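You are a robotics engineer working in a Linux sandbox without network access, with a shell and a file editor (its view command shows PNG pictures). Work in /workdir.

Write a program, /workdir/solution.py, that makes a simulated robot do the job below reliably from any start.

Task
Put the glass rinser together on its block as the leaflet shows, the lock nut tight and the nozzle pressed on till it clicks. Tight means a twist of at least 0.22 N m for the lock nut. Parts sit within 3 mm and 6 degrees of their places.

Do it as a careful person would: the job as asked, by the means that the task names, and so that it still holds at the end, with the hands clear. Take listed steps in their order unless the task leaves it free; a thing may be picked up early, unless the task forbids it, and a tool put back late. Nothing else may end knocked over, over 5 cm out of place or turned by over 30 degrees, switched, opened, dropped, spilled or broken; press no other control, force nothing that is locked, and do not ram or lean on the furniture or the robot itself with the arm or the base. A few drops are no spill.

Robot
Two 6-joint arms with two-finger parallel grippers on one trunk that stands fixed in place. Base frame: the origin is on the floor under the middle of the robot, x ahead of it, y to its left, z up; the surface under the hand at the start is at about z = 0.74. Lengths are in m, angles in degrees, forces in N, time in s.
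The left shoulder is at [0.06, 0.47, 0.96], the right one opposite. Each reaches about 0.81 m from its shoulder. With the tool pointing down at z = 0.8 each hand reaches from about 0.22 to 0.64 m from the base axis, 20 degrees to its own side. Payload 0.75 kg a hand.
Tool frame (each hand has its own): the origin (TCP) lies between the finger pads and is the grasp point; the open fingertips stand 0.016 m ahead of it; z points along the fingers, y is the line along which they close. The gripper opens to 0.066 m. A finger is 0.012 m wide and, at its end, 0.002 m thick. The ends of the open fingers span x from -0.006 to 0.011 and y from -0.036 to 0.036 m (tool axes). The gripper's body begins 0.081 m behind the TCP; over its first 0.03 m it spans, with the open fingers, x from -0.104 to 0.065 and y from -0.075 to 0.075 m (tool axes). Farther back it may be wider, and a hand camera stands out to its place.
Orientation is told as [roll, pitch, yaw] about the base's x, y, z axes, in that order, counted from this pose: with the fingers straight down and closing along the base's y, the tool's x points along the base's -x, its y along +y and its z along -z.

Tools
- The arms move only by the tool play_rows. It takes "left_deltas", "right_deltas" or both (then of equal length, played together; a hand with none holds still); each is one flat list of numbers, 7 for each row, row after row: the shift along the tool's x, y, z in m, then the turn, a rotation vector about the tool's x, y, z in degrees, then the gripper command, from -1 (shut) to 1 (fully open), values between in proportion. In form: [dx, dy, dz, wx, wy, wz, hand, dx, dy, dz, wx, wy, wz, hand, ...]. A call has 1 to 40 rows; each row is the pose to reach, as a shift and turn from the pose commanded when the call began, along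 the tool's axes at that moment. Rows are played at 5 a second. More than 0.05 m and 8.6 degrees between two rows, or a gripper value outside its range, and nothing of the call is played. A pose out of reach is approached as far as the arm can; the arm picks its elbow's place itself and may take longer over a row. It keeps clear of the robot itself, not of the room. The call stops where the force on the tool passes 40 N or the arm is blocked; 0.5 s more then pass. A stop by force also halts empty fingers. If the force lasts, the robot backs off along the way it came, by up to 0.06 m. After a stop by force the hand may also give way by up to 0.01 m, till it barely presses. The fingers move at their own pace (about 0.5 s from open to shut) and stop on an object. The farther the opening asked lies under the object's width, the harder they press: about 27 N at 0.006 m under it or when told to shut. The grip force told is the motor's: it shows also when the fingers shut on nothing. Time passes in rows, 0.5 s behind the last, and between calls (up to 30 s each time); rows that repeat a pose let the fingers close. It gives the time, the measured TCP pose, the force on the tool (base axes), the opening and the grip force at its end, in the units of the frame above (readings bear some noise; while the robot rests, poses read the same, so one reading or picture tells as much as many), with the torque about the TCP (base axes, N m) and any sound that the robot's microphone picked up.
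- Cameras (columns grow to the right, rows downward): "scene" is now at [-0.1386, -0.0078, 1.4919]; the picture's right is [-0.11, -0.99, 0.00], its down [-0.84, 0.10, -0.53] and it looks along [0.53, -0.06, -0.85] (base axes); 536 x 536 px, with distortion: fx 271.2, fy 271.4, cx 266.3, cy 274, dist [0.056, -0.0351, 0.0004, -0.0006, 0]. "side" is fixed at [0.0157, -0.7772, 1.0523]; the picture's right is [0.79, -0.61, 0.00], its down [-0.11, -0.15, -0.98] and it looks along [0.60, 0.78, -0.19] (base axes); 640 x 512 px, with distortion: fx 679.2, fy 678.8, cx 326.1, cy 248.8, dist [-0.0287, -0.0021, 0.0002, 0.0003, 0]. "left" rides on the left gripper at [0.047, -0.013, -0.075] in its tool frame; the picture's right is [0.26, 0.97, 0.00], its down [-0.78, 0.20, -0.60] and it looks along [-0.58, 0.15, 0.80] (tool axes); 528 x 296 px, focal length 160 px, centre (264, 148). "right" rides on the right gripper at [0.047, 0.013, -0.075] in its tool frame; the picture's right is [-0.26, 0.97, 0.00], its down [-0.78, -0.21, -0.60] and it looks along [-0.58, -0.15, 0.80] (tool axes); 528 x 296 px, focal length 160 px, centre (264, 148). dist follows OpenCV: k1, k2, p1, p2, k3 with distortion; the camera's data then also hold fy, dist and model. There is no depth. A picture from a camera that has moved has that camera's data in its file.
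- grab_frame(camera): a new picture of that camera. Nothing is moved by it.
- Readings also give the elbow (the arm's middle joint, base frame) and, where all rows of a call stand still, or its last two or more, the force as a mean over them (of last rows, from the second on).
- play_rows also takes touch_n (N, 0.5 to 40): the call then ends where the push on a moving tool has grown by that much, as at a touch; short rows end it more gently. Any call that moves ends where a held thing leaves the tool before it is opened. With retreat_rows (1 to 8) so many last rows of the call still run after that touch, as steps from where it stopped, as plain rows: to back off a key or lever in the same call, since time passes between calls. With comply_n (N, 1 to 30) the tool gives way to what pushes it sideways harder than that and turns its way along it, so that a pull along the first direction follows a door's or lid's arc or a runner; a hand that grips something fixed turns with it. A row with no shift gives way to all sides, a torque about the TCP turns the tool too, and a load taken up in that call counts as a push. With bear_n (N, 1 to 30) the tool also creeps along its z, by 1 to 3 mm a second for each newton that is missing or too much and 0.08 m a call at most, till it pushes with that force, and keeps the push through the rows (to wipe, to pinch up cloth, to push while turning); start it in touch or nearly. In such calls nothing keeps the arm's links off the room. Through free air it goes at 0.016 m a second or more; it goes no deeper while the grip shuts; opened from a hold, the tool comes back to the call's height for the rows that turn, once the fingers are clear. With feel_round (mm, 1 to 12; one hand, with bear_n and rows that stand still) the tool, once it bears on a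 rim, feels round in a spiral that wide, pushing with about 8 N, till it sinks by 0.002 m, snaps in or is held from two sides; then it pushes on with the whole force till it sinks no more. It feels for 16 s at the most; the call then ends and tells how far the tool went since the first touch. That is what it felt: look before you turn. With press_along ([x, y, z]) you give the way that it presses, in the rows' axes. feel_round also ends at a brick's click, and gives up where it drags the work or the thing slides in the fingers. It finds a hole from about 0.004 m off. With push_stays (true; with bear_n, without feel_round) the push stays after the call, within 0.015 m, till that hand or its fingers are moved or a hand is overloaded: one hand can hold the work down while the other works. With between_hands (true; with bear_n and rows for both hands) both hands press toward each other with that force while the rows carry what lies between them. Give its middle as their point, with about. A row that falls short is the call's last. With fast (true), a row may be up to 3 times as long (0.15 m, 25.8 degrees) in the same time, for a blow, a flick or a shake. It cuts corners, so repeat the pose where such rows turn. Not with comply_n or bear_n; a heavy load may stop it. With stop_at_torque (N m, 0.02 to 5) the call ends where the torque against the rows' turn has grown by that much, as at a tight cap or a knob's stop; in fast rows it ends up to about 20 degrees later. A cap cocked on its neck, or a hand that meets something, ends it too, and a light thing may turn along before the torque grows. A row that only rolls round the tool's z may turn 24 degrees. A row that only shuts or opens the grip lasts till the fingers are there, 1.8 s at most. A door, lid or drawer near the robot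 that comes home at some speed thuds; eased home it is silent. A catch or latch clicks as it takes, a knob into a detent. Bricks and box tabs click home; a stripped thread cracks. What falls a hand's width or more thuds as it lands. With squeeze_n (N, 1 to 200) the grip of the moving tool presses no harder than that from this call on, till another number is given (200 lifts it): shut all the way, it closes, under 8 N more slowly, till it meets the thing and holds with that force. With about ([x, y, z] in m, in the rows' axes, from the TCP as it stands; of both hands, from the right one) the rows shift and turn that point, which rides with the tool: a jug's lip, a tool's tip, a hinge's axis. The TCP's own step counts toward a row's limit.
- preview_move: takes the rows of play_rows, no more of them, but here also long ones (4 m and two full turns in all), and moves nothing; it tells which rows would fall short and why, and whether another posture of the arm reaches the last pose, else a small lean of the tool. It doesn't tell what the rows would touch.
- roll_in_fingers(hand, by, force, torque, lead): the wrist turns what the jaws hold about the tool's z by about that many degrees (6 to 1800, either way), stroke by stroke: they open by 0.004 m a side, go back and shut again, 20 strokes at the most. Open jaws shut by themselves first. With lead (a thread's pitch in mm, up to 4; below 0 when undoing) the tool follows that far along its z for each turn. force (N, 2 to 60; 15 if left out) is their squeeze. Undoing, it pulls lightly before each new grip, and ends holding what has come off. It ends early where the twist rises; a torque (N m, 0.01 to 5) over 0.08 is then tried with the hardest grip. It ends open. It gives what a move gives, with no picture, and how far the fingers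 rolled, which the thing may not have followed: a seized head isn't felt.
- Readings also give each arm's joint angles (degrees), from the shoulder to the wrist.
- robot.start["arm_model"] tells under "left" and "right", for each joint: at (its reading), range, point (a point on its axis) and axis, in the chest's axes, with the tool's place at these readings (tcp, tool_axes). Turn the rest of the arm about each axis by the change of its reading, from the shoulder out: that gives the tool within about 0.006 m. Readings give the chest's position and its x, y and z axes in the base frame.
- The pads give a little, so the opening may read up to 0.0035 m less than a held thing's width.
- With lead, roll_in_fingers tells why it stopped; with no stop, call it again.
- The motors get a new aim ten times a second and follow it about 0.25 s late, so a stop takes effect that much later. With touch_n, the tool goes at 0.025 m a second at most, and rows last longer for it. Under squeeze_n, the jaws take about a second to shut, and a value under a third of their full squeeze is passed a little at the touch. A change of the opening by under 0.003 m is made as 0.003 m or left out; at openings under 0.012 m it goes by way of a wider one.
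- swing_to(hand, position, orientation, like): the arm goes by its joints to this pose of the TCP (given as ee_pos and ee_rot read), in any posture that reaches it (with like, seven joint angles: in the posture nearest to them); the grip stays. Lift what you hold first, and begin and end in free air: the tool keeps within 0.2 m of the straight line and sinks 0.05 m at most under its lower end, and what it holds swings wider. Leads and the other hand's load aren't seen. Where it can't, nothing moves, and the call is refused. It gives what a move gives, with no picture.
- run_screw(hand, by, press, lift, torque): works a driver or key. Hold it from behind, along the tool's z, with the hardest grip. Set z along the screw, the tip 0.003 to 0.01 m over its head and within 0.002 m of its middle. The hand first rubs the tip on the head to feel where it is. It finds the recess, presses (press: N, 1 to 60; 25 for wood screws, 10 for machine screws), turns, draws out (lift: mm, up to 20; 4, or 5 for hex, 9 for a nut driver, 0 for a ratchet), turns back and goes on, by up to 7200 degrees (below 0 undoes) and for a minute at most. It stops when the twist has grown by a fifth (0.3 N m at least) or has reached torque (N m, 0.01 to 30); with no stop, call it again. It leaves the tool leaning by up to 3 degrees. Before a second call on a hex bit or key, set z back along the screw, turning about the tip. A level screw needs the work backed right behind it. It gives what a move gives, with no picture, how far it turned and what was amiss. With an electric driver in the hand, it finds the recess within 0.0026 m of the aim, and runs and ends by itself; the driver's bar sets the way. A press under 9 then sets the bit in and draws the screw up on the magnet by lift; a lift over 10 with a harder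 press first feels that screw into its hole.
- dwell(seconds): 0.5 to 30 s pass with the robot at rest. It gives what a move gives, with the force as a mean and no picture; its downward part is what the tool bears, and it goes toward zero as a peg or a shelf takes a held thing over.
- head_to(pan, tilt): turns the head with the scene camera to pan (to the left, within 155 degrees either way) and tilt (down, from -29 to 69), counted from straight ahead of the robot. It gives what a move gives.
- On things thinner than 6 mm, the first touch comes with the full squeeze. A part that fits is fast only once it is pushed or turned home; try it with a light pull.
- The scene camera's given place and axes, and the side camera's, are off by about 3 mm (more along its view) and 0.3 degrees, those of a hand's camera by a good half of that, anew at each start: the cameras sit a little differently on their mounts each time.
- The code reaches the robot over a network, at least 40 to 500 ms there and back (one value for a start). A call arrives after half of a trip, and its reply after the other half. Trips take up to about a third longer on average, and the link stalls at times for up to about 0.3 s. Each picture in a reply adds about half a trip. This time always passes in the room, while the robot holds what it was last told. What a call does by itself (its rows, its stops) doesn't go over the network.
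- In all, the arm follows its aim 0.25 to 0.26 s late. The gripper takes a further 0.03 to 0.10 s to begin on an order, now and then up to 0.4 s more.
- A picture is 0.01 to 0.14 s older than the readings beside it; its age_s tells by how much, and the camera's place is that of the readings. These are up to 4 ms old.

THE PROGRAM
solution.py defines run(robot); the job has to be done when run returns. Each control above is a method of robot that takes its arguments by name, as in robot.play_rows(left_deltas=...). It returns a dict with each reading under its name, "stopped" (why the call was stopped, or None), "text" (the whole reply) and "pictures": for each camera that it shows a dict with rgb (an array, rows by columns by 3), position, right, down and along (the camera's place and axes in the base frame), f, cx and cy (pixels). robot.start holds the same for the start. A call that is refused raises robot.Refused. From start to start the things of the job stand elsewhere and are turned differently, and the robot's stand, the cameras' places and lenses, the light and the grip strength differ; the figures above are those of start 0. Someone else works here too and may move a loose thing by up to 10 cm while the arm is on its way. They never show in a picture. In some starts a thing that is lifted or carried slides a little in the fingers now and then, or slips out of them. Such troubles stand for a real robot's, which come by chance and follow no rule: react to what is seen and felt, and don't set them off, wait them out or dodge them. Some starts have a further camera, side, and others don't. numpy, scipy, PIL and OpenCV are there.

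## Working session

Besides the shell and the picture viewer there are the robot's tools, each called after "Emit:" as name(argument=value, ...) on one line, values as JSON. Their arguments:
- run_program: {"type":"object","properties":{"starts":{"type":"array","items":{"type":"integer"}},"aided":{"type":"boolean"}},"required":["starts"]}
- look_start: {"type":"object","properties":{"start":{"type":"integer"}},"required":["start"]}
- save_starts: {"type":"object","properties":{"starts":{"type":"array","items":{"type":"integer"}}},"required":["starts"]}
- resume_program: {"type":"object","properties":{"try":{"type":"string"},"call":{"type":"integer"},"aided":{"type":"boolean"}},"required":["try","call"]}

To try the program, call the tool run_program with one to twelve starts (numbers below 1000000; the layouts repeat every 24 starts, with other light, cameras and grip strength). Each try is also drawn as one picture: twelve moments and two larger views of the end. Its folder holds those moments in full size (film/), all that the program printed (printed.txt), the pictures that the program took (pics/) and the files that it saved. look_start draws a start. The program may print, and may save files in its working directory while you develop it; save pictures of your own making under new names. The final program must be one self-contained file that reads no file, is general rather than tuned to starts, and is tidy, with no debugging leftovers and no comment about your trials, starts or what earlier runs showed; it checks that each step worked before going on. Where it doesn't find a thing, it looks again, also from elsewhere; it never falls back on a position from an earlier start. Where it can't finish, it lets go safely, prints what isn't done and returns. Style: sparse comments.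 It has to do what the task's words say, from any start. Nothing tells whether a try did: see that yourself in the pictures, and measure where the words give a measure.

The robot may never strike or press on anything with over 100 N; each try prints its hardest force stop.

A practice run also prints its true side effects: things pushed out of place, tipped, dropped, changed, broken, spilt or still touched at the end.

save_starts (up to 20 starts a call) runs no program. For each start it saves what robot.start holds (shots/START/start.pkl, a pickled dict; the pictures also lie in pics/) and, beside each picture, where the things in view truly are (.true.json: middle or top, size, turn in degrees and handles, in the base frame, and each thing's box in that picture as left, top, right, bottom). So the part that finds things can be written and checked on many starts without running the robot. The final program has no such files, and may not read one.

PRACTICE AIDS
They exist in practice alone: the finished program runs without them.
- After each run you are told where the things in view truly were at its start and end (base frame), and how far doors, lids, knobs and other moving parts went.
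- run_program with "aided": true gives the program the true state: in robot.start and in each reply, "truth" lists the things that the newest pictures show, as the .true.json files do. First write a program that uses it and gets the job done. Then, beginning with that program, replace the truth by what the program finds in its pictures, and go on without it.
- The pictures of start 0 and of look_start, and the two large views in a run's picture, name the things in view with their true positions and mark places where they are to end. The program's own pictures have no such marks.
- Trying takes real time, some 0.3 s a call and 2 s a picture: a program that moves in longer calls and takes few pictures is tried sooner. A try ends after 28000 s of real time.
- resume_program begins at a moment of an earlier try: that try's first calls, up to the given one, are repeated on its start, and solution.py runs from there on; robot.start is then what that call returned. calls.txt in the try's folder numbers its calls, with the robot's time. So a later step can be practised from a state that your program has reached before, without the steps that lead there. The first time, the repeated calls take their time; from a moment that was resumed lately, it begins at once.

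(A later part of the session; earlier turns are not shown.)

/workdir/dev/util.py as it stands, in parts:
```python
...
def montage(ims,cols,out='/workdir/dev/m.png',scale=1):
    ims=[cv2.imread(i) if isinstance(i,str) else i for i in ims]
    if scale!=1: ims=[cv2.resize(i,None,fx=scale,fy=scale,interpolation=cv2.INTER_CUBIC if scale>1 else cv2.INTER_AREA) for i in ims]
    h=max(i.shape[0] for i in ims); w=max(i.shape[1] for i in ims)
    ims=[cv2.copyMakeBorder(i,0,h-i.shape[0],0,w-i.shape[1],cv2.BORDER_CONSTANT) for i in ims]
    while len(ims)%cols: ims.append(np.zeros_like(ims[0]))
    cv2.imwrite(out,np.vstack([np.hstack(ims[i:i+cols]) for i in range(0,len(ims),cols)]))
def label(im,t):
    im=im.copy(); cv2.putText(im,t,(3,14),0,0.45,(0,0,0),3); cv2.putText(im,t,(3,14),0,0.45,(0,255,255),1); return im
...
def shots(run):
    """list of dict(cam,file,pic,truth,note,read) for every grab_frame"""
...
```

View /workdir/dev/m.png

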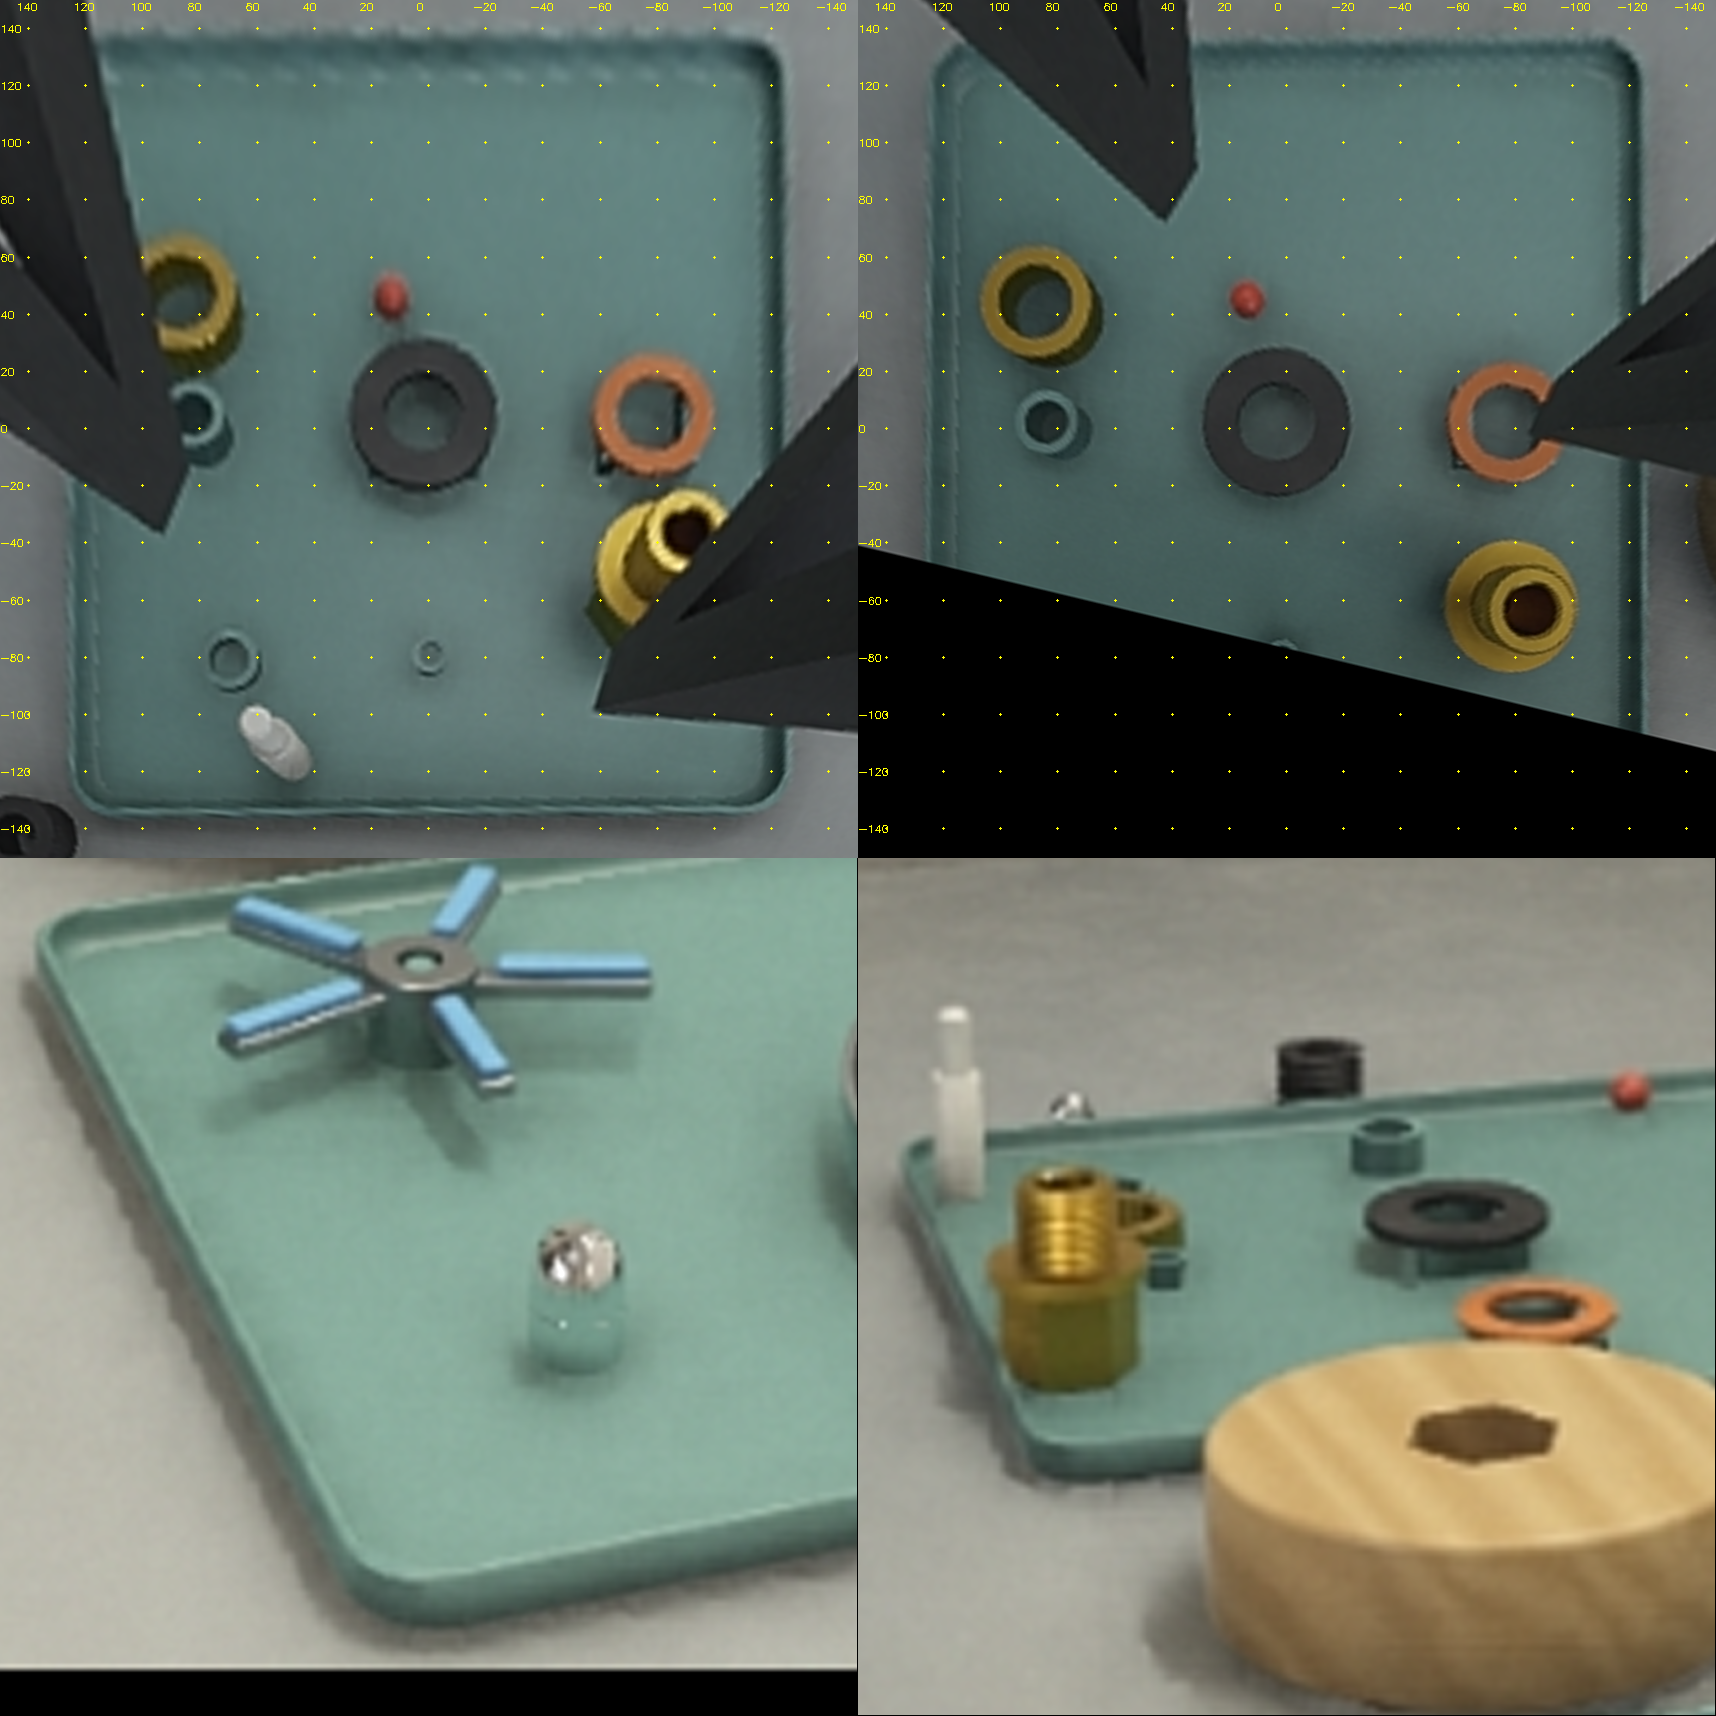

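```bash
cd /workdir; ls; ls src dev runs; cat src/kin.py; cat src/devlog.py; cat src/simplearm.py
```

```text
dev
pics
runs
shots
solution.py
src
start0
dev:
a1.py
a2.py
a3.py
a4.py
a5.py
a6.py
a7.py
a8.py
fit0.py
l.png
m.png
m1.png
m2.png
mask_left.png
mask_right.png
mounts.pkl
t2.py
tp.pkl
truths.py
util.py

runs:
003_start7
004_start0
005_start0
005_start1
005_start2
005_start4
006_start24
006_start25
007_start1
007_start10
007_start14
007_start20
007_start4
007_start5
007_start6
007_start7

src:
devlog.py
exp1.py
exp2.py
exp3.py
kin.py
simplearm.py
import numpy as np
import cv2
from scipy.spatial.transform import Rotation

# ---------------------------------------------------------------- geometry
UP = np.array([0.0, 0.0, 1.0])
DOWN_POSE = np.diag([-1.0, 1.0, -1.0])
SIDE = {'left': 1.0, 'right': -1.0}
UPPER, CRANK, FORE, HAND = 0.30585, np.radians(11.227), 0.3, 0.1997


def rot(vector):
    return cv2.Rodrigues(np.asarray(vector, float))[0]


def rotvec(R):
    return Rotation.from_matrix(R).as_rotvec()


def rot_y(a):
    c, s = np.cos(a), np.sin(a)
    return np.array([[c, 0, s], [0, 1, 0], [-s, 0, c]])


def rot_z(a):
    c, s = np.cos(a), np.sin(a)
    return np.array([[c, -s, 0], [s, c, 0], [0, 0, 1]])


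def frame(R=np.eye(3), p=(0, 0, 0)):
    T = np.eye(4)
    T[:3, :3], T[:3, 3] = R, p
    return T


def inverse(T):
    return frame(T[:3, :3].T, -T[:3, :3].T @ T[:3, 3])


def apply(T, points):
    return np.asarray(points) @ T[:3, :3].T + T[:3, 3]


def shifted(T, by):
    return frame(T[:3, :3], T[:3, 3] + by)


def wrap(angle, period=2 * np.pi):
    return (angle + period / 2) % period - period / 2


def unit(v):
    return v / np.maximum(np.linalg.norm(v, axis=-1, keepdims=True), 1e-12)


def shoulder(hand):
    return np.array([0.06, 0.47 * SIDE[hand], 0.96])


def chain(hand, q):
    """Tool frame, and the points and axes of the six joints."""
    p = shoulder(hand)
    R1 = rot_z(q[0])
    elbow = p + R1 @ rot_y(q[1] + CRANK)[:, 2] * UPPER
    R3 = R1 @ rot_y(q[1] + q[2])
    wrist = elbow + R3[:, 2] * FORE
    R5 = R3 @ rot_z(q[3]) @ rot_y(q[4])
    tool = frame(R5 @ rot_z(q[5]), wrist + R5[:, 2] * HAND)
    points = np.array([p, p, elbow, wrist, wrist, wrist])
    axes = np.array([UP, R1[:, 1], R1[:, 1], R3[:, 2], R5[:, 1], R5[:, 2]])
    return tool, points, axes


def forward(hand, q):
    return chain(hand, q)[0]


def stretch(hand, T):
    return np.linalg.norm(T[:3, 3] - HAND * T[:3, 2] - shoulder(hand))


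def joints(hand, T):
    w = T[:3, 3] - HAND * T[:3, 2] - shoulder(hand)
    d = min(np.linalg.norm(w), UPPER + FORE - 1e-6)
    q0 = np.arctan2(w[1], w[0])
    bend = np.arccos((d * d - UPPER ** 2 - FORE ** 2) / (2 * UPPER * FORE))
    lean = np.arctan2(np.hypot(w[0], w[1]), w[2]) - np.arctan2(FORE * np.sin(bend), UPPER + FORE * np.cos(bend))
    M = (rot_z(q0) @ rot_y(lean + bend)).T @ T[:3, :3]
    return np.array([q0, lean - CRANK, bend + CRANK, np.arctan2(M[1, 2], M[0, 2]),
                     np.arccos(np.clip(M[2, 2], -1, 1)), np.arctan2(M[2, 1], -M[2, 0])])


def read_pose(reply, hand):
    R = Rotation.from_euler('xyz', reply[hand + '_ee_rot'], degrees=True).as_matrix()
    return frame(R @ DOWN_POSE, reply[hand + '_ee_pos'])


def tool_pose(p, yaw, lean=0.0):
    """Fingers down, leaning so that they point along yaw; they close across it."""
    return frame(rot_z(yaw) @ rot_y(-lean) @ DOWN_POSE, p)


def bearing(hand, p):
    return np.arctan2(p[1] - shoulder(hand)[1], p[0] - shoulder(hand)[0])

import pickle, time
class Logged:
    def __init__(s, robot):
        s.r = robot; s.start = robot.start; s.Refused = robot.Refused; s.log = [('start', {}, s.strip(robot.start), {})]; s.note = {}; s.t0 = time.time()
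    def strip(s, r):
        d = {k: v for k, v in r.items() if k not in ('pictures',)}
        d['pictures'] = {c: {k: v for k, v in p.items() if k != 'rgb'} for c, p in r.get('pictures', {}).items()}
        return d
    def __getattr__(s, n):
        f = getattr(s.r, n)
        def g(**k):
            r = f(**k); s.note['wall'] = time.time() - s.t0; s.log.append((n, k, s.strip(r), dict(s.note))); return r
        return g
    def save(s):
        pickle.dump(s.log, open('log.pkl', 'wb')); print('wall', round(time.time() - s.t0))

class Arm:
    def __init__(s, robot, hand):
        s.robot, s.hand = robot, hand; s.cmd = None; s.grip = 1.0
    def swing(s, T):
        e = Rotation.from_matrix(T[:3, :3] @ DOWN_POSE).as_euler('xyz', degrees=True)
        s.cmd = T; s.robot.note[s.hand] = T
        return s.robot.swing_to(hand=s.hand, position=T[:3, 3].tolist(), orientation=e.tolist())
    def rows(s, T, n, hold):
        D = inverse(s.cmd) @ T; v = np.degrees(rotvec(D[:3, :3])); out = []
        for i in list(range(1, n + 1)) + [n] * hold:
            out += [*(D[:3, 3] * i / n), *(v * i / n), s.grip]
        s.cmd = T; s.robot.note[s.hand] = T
        return [float(x) for x in out]
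    def need(s, T, step=0.04):
        D = inverse(s.cmd) @ T
        return int(max(1, np.ceil(np.linalg.norm(D[:3, 3]) / step), np.ceil(np.degrees(np.linalg.norm(rotvec(D[:3, :3]))) / 8)))
    def go(s, T, hold=0, step=0.04, **k):
        return s.robot.play_rows(**{s.hand + '_deltas': s.rows(T, s.need(T, step), hold)}, **k)
def both(L, TL, R, TR, hold=0):
    n = max(L.need(TL), R.need(TR))
    return L.robot.play_rows(left_deltas=L.rows(TL, n, hold), right_deltas=R.rows(TR, n, hold))
def reach(hand, p, dyaw=0, lean=0):
    y = bearing(hand, p)
    while stretch(hand, tool_pose(p, y, np.radians(lean))) > 0.585 and lean < 60: lean += 1
    return tool_pose(p, y, np.radians(lean)) @ frame(rot_z(np.radians(dyaw)))
```

```bash
cd /workdir; cat dev/util.py dev/truths.py dev/fit0.py; cat dev/a8.py; cat src/exp3.py
```

```text
import sys,pickle,glob,json,os
sys.path.insert(0,'/workdir/src'); sys.path.insert(0,'/workdir/dev')
from kin import *
np.set_printoptions(precision=4,suppress=True,linewidth=180)
def load(run): return pickle.load(open(f'/workdir/runs/{run}/log.pkl','rb'))
def camT(p): return frame(np.array([p['right'],p['down'],p['along']]).T,p['position'])
def montage(ims,cols,out='/workdir/dev/m.png',scale=1):
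    ims=[cv2.imread(i) if isinstance(i,str) else i for i in ims]
    if scale!=1: ims=[cv2.resize(i,None,fx=scale,fy=scale,interpolation=cv2.INTER_CUBIC if scale>1 else cv2.INTER_AREA) for i in ims]
    h=max(i.shape[0] for i in ims); w=max(i.shape[1] for i in ims)
    ims=[cv2.copyMakeBorder(i,0,h-i.shape[0],0,w-i.shape[1],cv2.BORDER_CONSTANT) for i in ims]
    while len(ims)%cols: ims.append(np.zeros_like(ims[0]))
    cv2.imwrite(out,np.vstack([np.hstack(ims[i:i+cols]) for i in range(0,len(ims),cols)]))
def label(im,t):
    im=im.copy(); cv2.putText(im,t,(3,14),0,0.45,(0,0,0),3); cv2.putText(im,t,(3,14),0,0.45,(0,255,255),1); return im
def plot(series,w=620,h=260,title='',lines=True):
    im=np.full((h,w,3),255,np.uint8); cols=[(200,0,0),(0,0,220),(0,150,0),(0,140,220),(150,0,150),(0,0,0),(150,150,0),(120,120,120)]
    X=np.concatenate([np.asarray(s[0],float) for s in series]); Y=np.concatenate([np.asarray(s[1],float) for s in series])
    x0,x1,y0,y1=X.min(),X.max()+1e-9,Y.min(),Y.max()+1e-9
    def ticks(a,b):
        st=10**np.floor(np.log10((b-a)/2)); st*=1 if (b-a)/st<8 else 2
        return np.arange(np.ceil(a/st)*st,b,st)
    fx=lambda x:int(40+(x-x0)/(x1-x0)*(w-50)); fy=lambda y:int(h-20-(y-y0)/(y1-y0)*(h-35))
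    for t in ticks(x0,x1): cv2.line(im,(fx(t),0),(fx(t),h-15),(225,225,225)); cv2.putText(im,f'{t:.4g}' if abs(t)>1e-9 else '0',(fx(t)-8,h-4),0,0.35,(0,0,0))
    for t in ticks(y0,y1): cv2.line(im,(35,fy(t)),(w,fy(t)),(225,225,225)); cv2.putText(im,f'{t:.4g}' if abs(t)>1e-9 else '0',(1,fy(t)+4),0,0.35,(0,0,0))
    for i,s in enumerate(series):
        P=[(fx(a),fy(b)) for a,b in zip(s[0],s[1])]
        if lines: cv2.polylines(im,[np.array(P)],False,cols[i%8],1,cv2.LINE_AA)
        for p in P: cv2.circle(im,p,2,cols[i%8],-1)
    cv2.putText(im,title,(45,12),0,0.45,(0,0,0)); return im
def shots(run):
    """list of dict(cam,file,pic,truth,note,read) for every grab_frame"""
    log=load(run); files=sorted(glob.glob(f'/workdir/runs/{run}/pics/*.png'),key=lambda f:int(os.path.basename(f).split('_')[0])); files=[f for f in files if not os.path.basename(f).startswith('000_')]
    out=[]; last=log[0][2]
    grabs=[i for i,e in enumerate(log) if e[0]=='grab_frame']
    files=files[len(files)-len(grabs):]
    for i,(n,k,r,note) in enumerate(log):
        if 'left_ee_pos' in r: last=r
        if n=='grab_frame':
            f=files[len(out)]; c=k['camera']; assert c in f
            out.append(dict(cam=c,file=f,pic=r['pictures'][c],truth={t['name']+('' if t['name']!='parts tray' else 'LR'[t['centre'][1]<0]):t for t in r.get('truth',[])},note=note,read=last,call=i))
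    return out
def project(p,X,C=None):
    C=camT(p) if C is None else C
    x=apply(inverse(C),X); return x[...,:2]/x[...,2:]*p['f']+[p['cx'],p['cy']]
def crop(im,c,r,size):
    M=np.array([[size/2/r,0,size/2-c[0]*size/2/r],[0,size/2/r,size/2-c[1]*size/2/r]])
    return cv2.warpAffine(im,M,(size,size),flags=cv2.INTER_CUBIC)
import json,glob,pickle,sys
def truth(s):
    T={}
    for f in sorted(glob.glob(f'/workdir/shots/{s}/pics/*.true.json')):
        for t in json.load(open(f))['things']:
            n=t['name']
            if n=='parts tray': n+= 'L' if t['centre'][1]>0 else 'R'
            T[n]=t
    return T
if __name__=='__main__':
  for s in range(24):
    T=truth(s)
    d=pickle.load(open(f'/workdir/shots/{s}/start.pkl','rb'))
    print('---',s,d['left_ee_pos'],d['right_ee_pos'],d['head pan, tilt'],d['chest position'], d['pictures']['side']['position'])
    for n in sorted(T):
        t=T[n]; print('  ',n.ljust(14),t['centre'],t['size'],t['yaw'],t['tilt'],t['foot_top_z'], {k:v for k,v in t.items() if k not in('name','centre','size','yaw','tilt','foot_top_z','box')} or '')
from util import *
from scipy.optimize import least_squares
class Pic:
    def __init__(s,file,p):
        s.bgr=cv2.imread(file); s.p=p; s.f=p['f']; s.c=np.array([p['cx'],p['cy']]); s.C=camT(p)
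        im=cv2.GaussianBlur(s.bgr.astype(np.float32),(0,0),0.6)
        s.gx=cv2.Scharr(im,-1,1,0)/32; s.gy=cv2.Scharr(im,-1,0,1)/32
        s.mask=np.zeros(im.shape[:2],bool)
    def px(s,x):
        u=x[...,:2]/np.maximum(x[...,2:],1e-3)
        if 'dist' in s.p:
            k=s.p['dist']; r2=(u**2).sum(-1,keepdims=True); a,b=u[...,:1],u[...,1:]
            u=u*(1+k[0]*r2+k[1]*r2**2)+np.concatenate([2*k[2]*a*b+k[3]*(r2+2*a*a),k[2]*(r2+2*b*b)+2*k[3]*a*b],-1)
            return u*[s.f,s.p['fy']]+s.c-OFF
        return u*s.f+s.c-OFF
    def profile(s,uv,n,d):
        g=(uv[:,None]+n[:,None]*d[None,:,None]).astype(np.float32)
        gx=cv2.remap(s.gx,g,None,cv2.INTER_CUBIC); gy=cv2.remap(s.gy,g,None,cv2.INTER_CUBIC)
        return gx*n[:,None,:1]+gy*n[:,None,1:]
OFF=0.5
def ring(r,z,n=48,c=(0,0)):
    a=np.arange(n)*2*np.pi/n
    return np.c_[c[0]+r*np.cos(a),c[1]+r*np.sin(a),np.full(n,z)],np.c_[-np.sin(a),np.cos(a),np.zeros(n)]
def line(a,b,n=10):
    a,b=np.array(a,float),np.array(b,float); t=(np.arange(n)+.5)/n
    return a+t[:,None]*(b-a),np.tile(unit(b-a),(n,1))
def limbs(r,z0,z1,eye,n=8):
    d=np.hypot(*eye[:2]); a=np.arctan2(eye[1],eye[0]); b=np.arccos(min(1,r/d))
    return cat([line([r*np.cos(a+k*b),r*np.sin(a+k*b),z0],[r*np.cos(a+k*b),r*np.sin(a+k*b),z1],n) for k in (-1,1)])
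def cat(L): return np.vstack([l[0] for l in L]),np.vstack([l[1] for l in L])
def hidden(P,eye,solids,e=2e-4):
    out=np.zeros(len(P),bool); D=eye-P; dz=np.where(abs(D[:,2])<1e-9,1e-9,D[:,2])
    tc=-(P[:,:2]*D[:,:2]).sum(1)/np.maximum((D[:,:2]**2).sum(1),1e-12)
    rad=lambda t:np.linalg.norm(P[:,:2]+t[:,None]*D[:,:2],axis=1)
    for ri,ro,z0,z1 in solids:
        a,b=(z0+e-P[:,2])/dz,(z1-e-P[:,2])/dz; t0=np.clip(np.minimum(a,b),0,1); t1=np.clip(np.maximum(a,b),0,1)
        out|=(t1>t0)&(rad(np.clip(tc,t0,t1))<ro-e)&(np.maximum(rad(t0),rad(t1))>ri+e)
    return out
def search(pic,C,P,Tn,rng,chan=None,thr=3):
    Ci=inverse(C); x=apply(Ci,P); uv=pic.px(x); t=unit(pic.px(apply(Ci,P+1e-4*Tn))-uv); n=np.c_[t[:,1],-t[:,0]]
    h,w=pic.mask.shape; ok=(x[:,2]>0.01)&(uv[:,0]>3)&(uv[:,0]<w-4)&(uv[:,1]>3)&(uv[:,1]<h-4)
    iu=np.clip(uv,0,[w-1,h-1]).round().astype(int); ok&=~pic.mask[iu[:,1],iu[:,0]]
    d=np.arange(-rng-.5,rng+.51,.5); g=pic.profile(uv,n,d); m=np.linalg.norm(g,axis=2) if chan is None else abs(g@chan)
    pk=(m[:,1:-1]>=m[:,:-2])&(m[:,1:-1]>m[:,2:]); sc=m[:,1:-1]*pk*np.exp(-.5*(d[1:-1]/rng)**2); j=sc.argmax(1)+1; i=np.arange(len(P))
    a,b,c=m[i,j-1],m[i,j],m[i,j+1]; off=d[j]+.25*(a-c)/np.minimum(a-2*b+c,-1e-6)
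    ok&=sc.max(1)>thr
    return uv+n*off[:,None],n,ok
def draw(pic,C,P,sc=3,im=None,col=(255,0,255)):
    if im is None: im=cv2.resize(pic.bgr,None,fx=sc,fy=sc,interpolation=cv2.INTER_CUBIC)
    x=apply(inverse(C),P); 
    for u in (pic.px(x[x[:,2]>0.01])+.5)*sc-.5:
        if abs(u).max()<1e4: cv2.circle(im,tuple((u*8).round().astype(int)),8,col,-1,cv2.LINE_AA,3)
    return im
def twist(v): return frame(rot(v[3:6]),v[:3])
from fit0 import *
from scipy.sparse import lil_matrix
from scipy.optimize import minimize
def fingers(p,w,eye):
    p=p*1e-3; L=[]
    for sg in (-1,1):
        Y=lambda v:[v[0],sg*(v[1]+w/2),v[2]]
        a=[p[0],p[1],0.010]; b=[p[2],p[3],-0.030]   # outer +x edge
        c=[p[4],p[5],0.011]; d=[p[6],p[7],-0.018]; e=[p[8],p[9],-0.047]   # inner -x edge
        L+=[line(Y(a),Y(b),14),line(Y(c),Y(d),10),line(Y(d),Y(e),10),line(Y([.0085,p[10],p[11]]),Y([.0025,p[10],p[12]]),4)]
        L+=[line(Y([p[13],.012,p[14]]),Y([p[15],.021,p[16]]),6)]
    return cat(L)
p=np.array([10.5,1,17,14,0.6,-1,-11,3,-23,6,-0.5,11,12,21,-43,21,-43.])
obs=[]
for st in range(24):
    d=pickle.load(open(f'/workdir/shots/{st}/start.pkl','rb'))
    for h in ('left','right'):
        am=d['arm_model'][h]; T=frame(np.array(am['tool_axes']).T,np.array(am['tcp'])+[0,0,.96]); M=inverse(T)@camT(d['pictures'][h])
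        M[:3,:3]=Rotation.from_matrix(M[:3,:3]).as_matrix()
        pics=[(Pic(f'/workdir/shots/{st}/pics/000_{h}.png',d['pictures'][h]),d[h+'_grip_width'])]
        if st in (0,1,2,4): pics+=[(Pic(s['file'],s['pic']),s['read'][h+'_grip_width']) for s in [s for s in shots(f'005_start{st}') if s['cam']==h][:4]]
        obs.append([st,h,M,pics,np.zeros(6)])
def res(p,o,v,m): return np.concatenate([(((pic.px(apply(inverse(o[2]@twist(v)),fingers(p,w,0)[0]))-q)*n).sum(1))*ok for (pic,w),(q,n,ok) in zip(o[3],m)])
SG=np.array([.001,.001,.0015,.002,.002,.002])
for rng in (14,10,7,5,3,2,2):
    ms=[[search(pic,o[2]@twist(o[4]),*fingers(p,w,0),rng,thr=8) for pic,w in o[3]] for o in obs]
    for it in range(4):
        N=len(p)+6*len(obs); H=np.eye(N)*1e-2; g=np.zeros(N); allr=[]
        for i,(o,m) in enumerate(zip(obs,ms)):
            r=res(p,o,o[4],m); allr.append(r[r!=0])
            J=np.array([(res(p+e*.01,o,o[4],m)-r)/.01 for e in np.eye(len(p))]+[(res(p,o,o[4]+e*SG*.01,m)-r)/.01 for e in np.eye(6)]).T
            w=1/(1+(r/(rng/6))**2)/.4**2; ix=np.r_[np.arange(len(p)),len(p)+6*i+np.arange(6)]
            H[np.ix_(ix,ix)]+=J.T@(J*w[:,None]); g[ix]+=J.T@(w*r); H[ix[-6:],ix[-6:]]+=1; g[ix[-6:]]+=o[4]/SG
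        d=-np.linalg.solve(H,g); p+=d[:len(p)]
        for i,o in enumerate(obs): o[4]=o[4]+d[len(p)+6*i:][:6]*SG
    print(rng,p.round(2),np.median(abs(np.concatenate(allr))))
print(np.sqrt(np.diag(np.linalg.inv(H)))[:len(p)+12].round(2))
V=np.array([o[4] for o in obs])*np.r_[[1000]*3,[57.3]*3]; print(V[:10].round(2)); print(V.mean(0),V.std(0))
for h in ('left','right'): print(np.mean([o[2] for o in obs if o[1]==h],0).round(5).tolist(),np.std([o[2] for o in obs if o[1]==h],0)[:3,3], np.std([o[2]@twist(o[4]) for o in obs if o[1]==h],0)[:3,3])
montage([draw(o[3][k][0],o[2]@twist(o[4]),fingers(p,o[3][k][1],0)[0],1.8) for o,k in ((obs[8],0),(obs[8],3),(obs[1],4),(obs[21],0))],2)
pickle.dump({(o[0],o[1]):o[2]@twist(o[4]) for o in obs},open('mounts.pkl','wb'))

def run(robot):
    robot = Logged(robot)
    try: go(robot)
    finally: robot.save()
def go(robot):
    tr = {t['name']: t for t in robot.start['truth']}
    L, R = Arm(robot, 'left'), Arm(robot, 'right')
    L.swing(reach('left', [0.42, 0.3, 0.93])); R.swing(reach('right', [0.42, -0.3, 0.93]))
    for c in ('left', 'right'):
        tr.update({t['name']: t for t in robot.grab_frame(camera=c)['truth']})
    ln = ['valve body', 'valve ball', 'valve spring', 'plunger', 'rubber seal', 'fibre washer', 'lock nut', 'rubber boot']
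    for a, names in ((L, ln), (R, ['drip dish', 'press star', 'spray nozzle', 'holding block'])):
        for n in names:
            c = np.array(tr[n]['centre']); top = tr[n]['foot_top_z'][1]
            robot.note['tag'] = n
            for lean, dy, back in ((0, 0, 0), (0, 50, -0.03), (25, 0, 0)):
                y = bearing(a.hand, c)
                T = reach(a.hand, [c[0], c[1], max(0.80, top + 0.03)], dy, lean)
                T = T @ frame(p=[back, 0, 0])
                if -T[2, 2] < 0.93: T = shifted(T, [0, 0, 0.012])
                if (lean, dy) == (0, 0): a.go(shifted(T, [0, 0, 0.05]))
                a.go(T, hold=1); robot.grab_frame(camera=a.hand)
            a.go(shifted(T, [0, 0, 0.05]))
        a.go(reach(a.hand, [0.35, 0.35 * SIDE[a.hand], 0.93]))
    yb = tr['holding block']['centre'][1]
    for p in ([0.66, yb - 0.13, 0.87], [0.66, yb - 0.03, 0.87], [0.69, yb - 0.1, 0.94]):
        R.go(reach('right', p, 0, 75), hold=1); robot.grab_frame(camera='right')
```

View /workdir/start0/pics/000_scene.png

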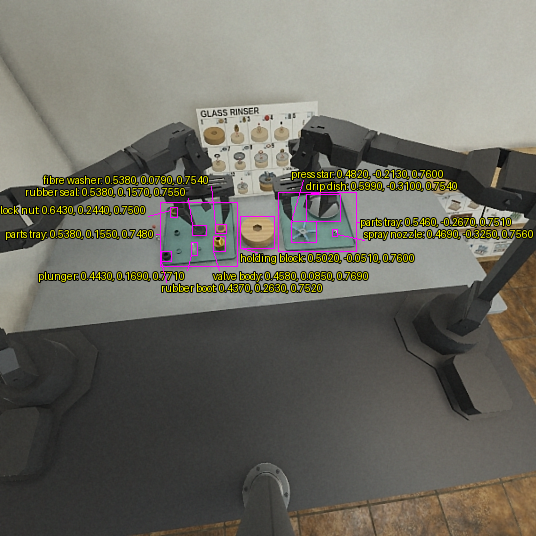

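```bash
cd /workdir/dev; python -c "
from util import *
S=shots('007_start1')
print(len(S))
ims=[label(cv2.imread(s['file']),s['note'].get('tag','')) for s in S[2:38:3]]
montage(ims,3)
S=shots('007_start1')
montage([s['file'] for s in S[-3:-1]],1,'/workdir/dev/m1.png',2.5)
"
```

```text
41
```

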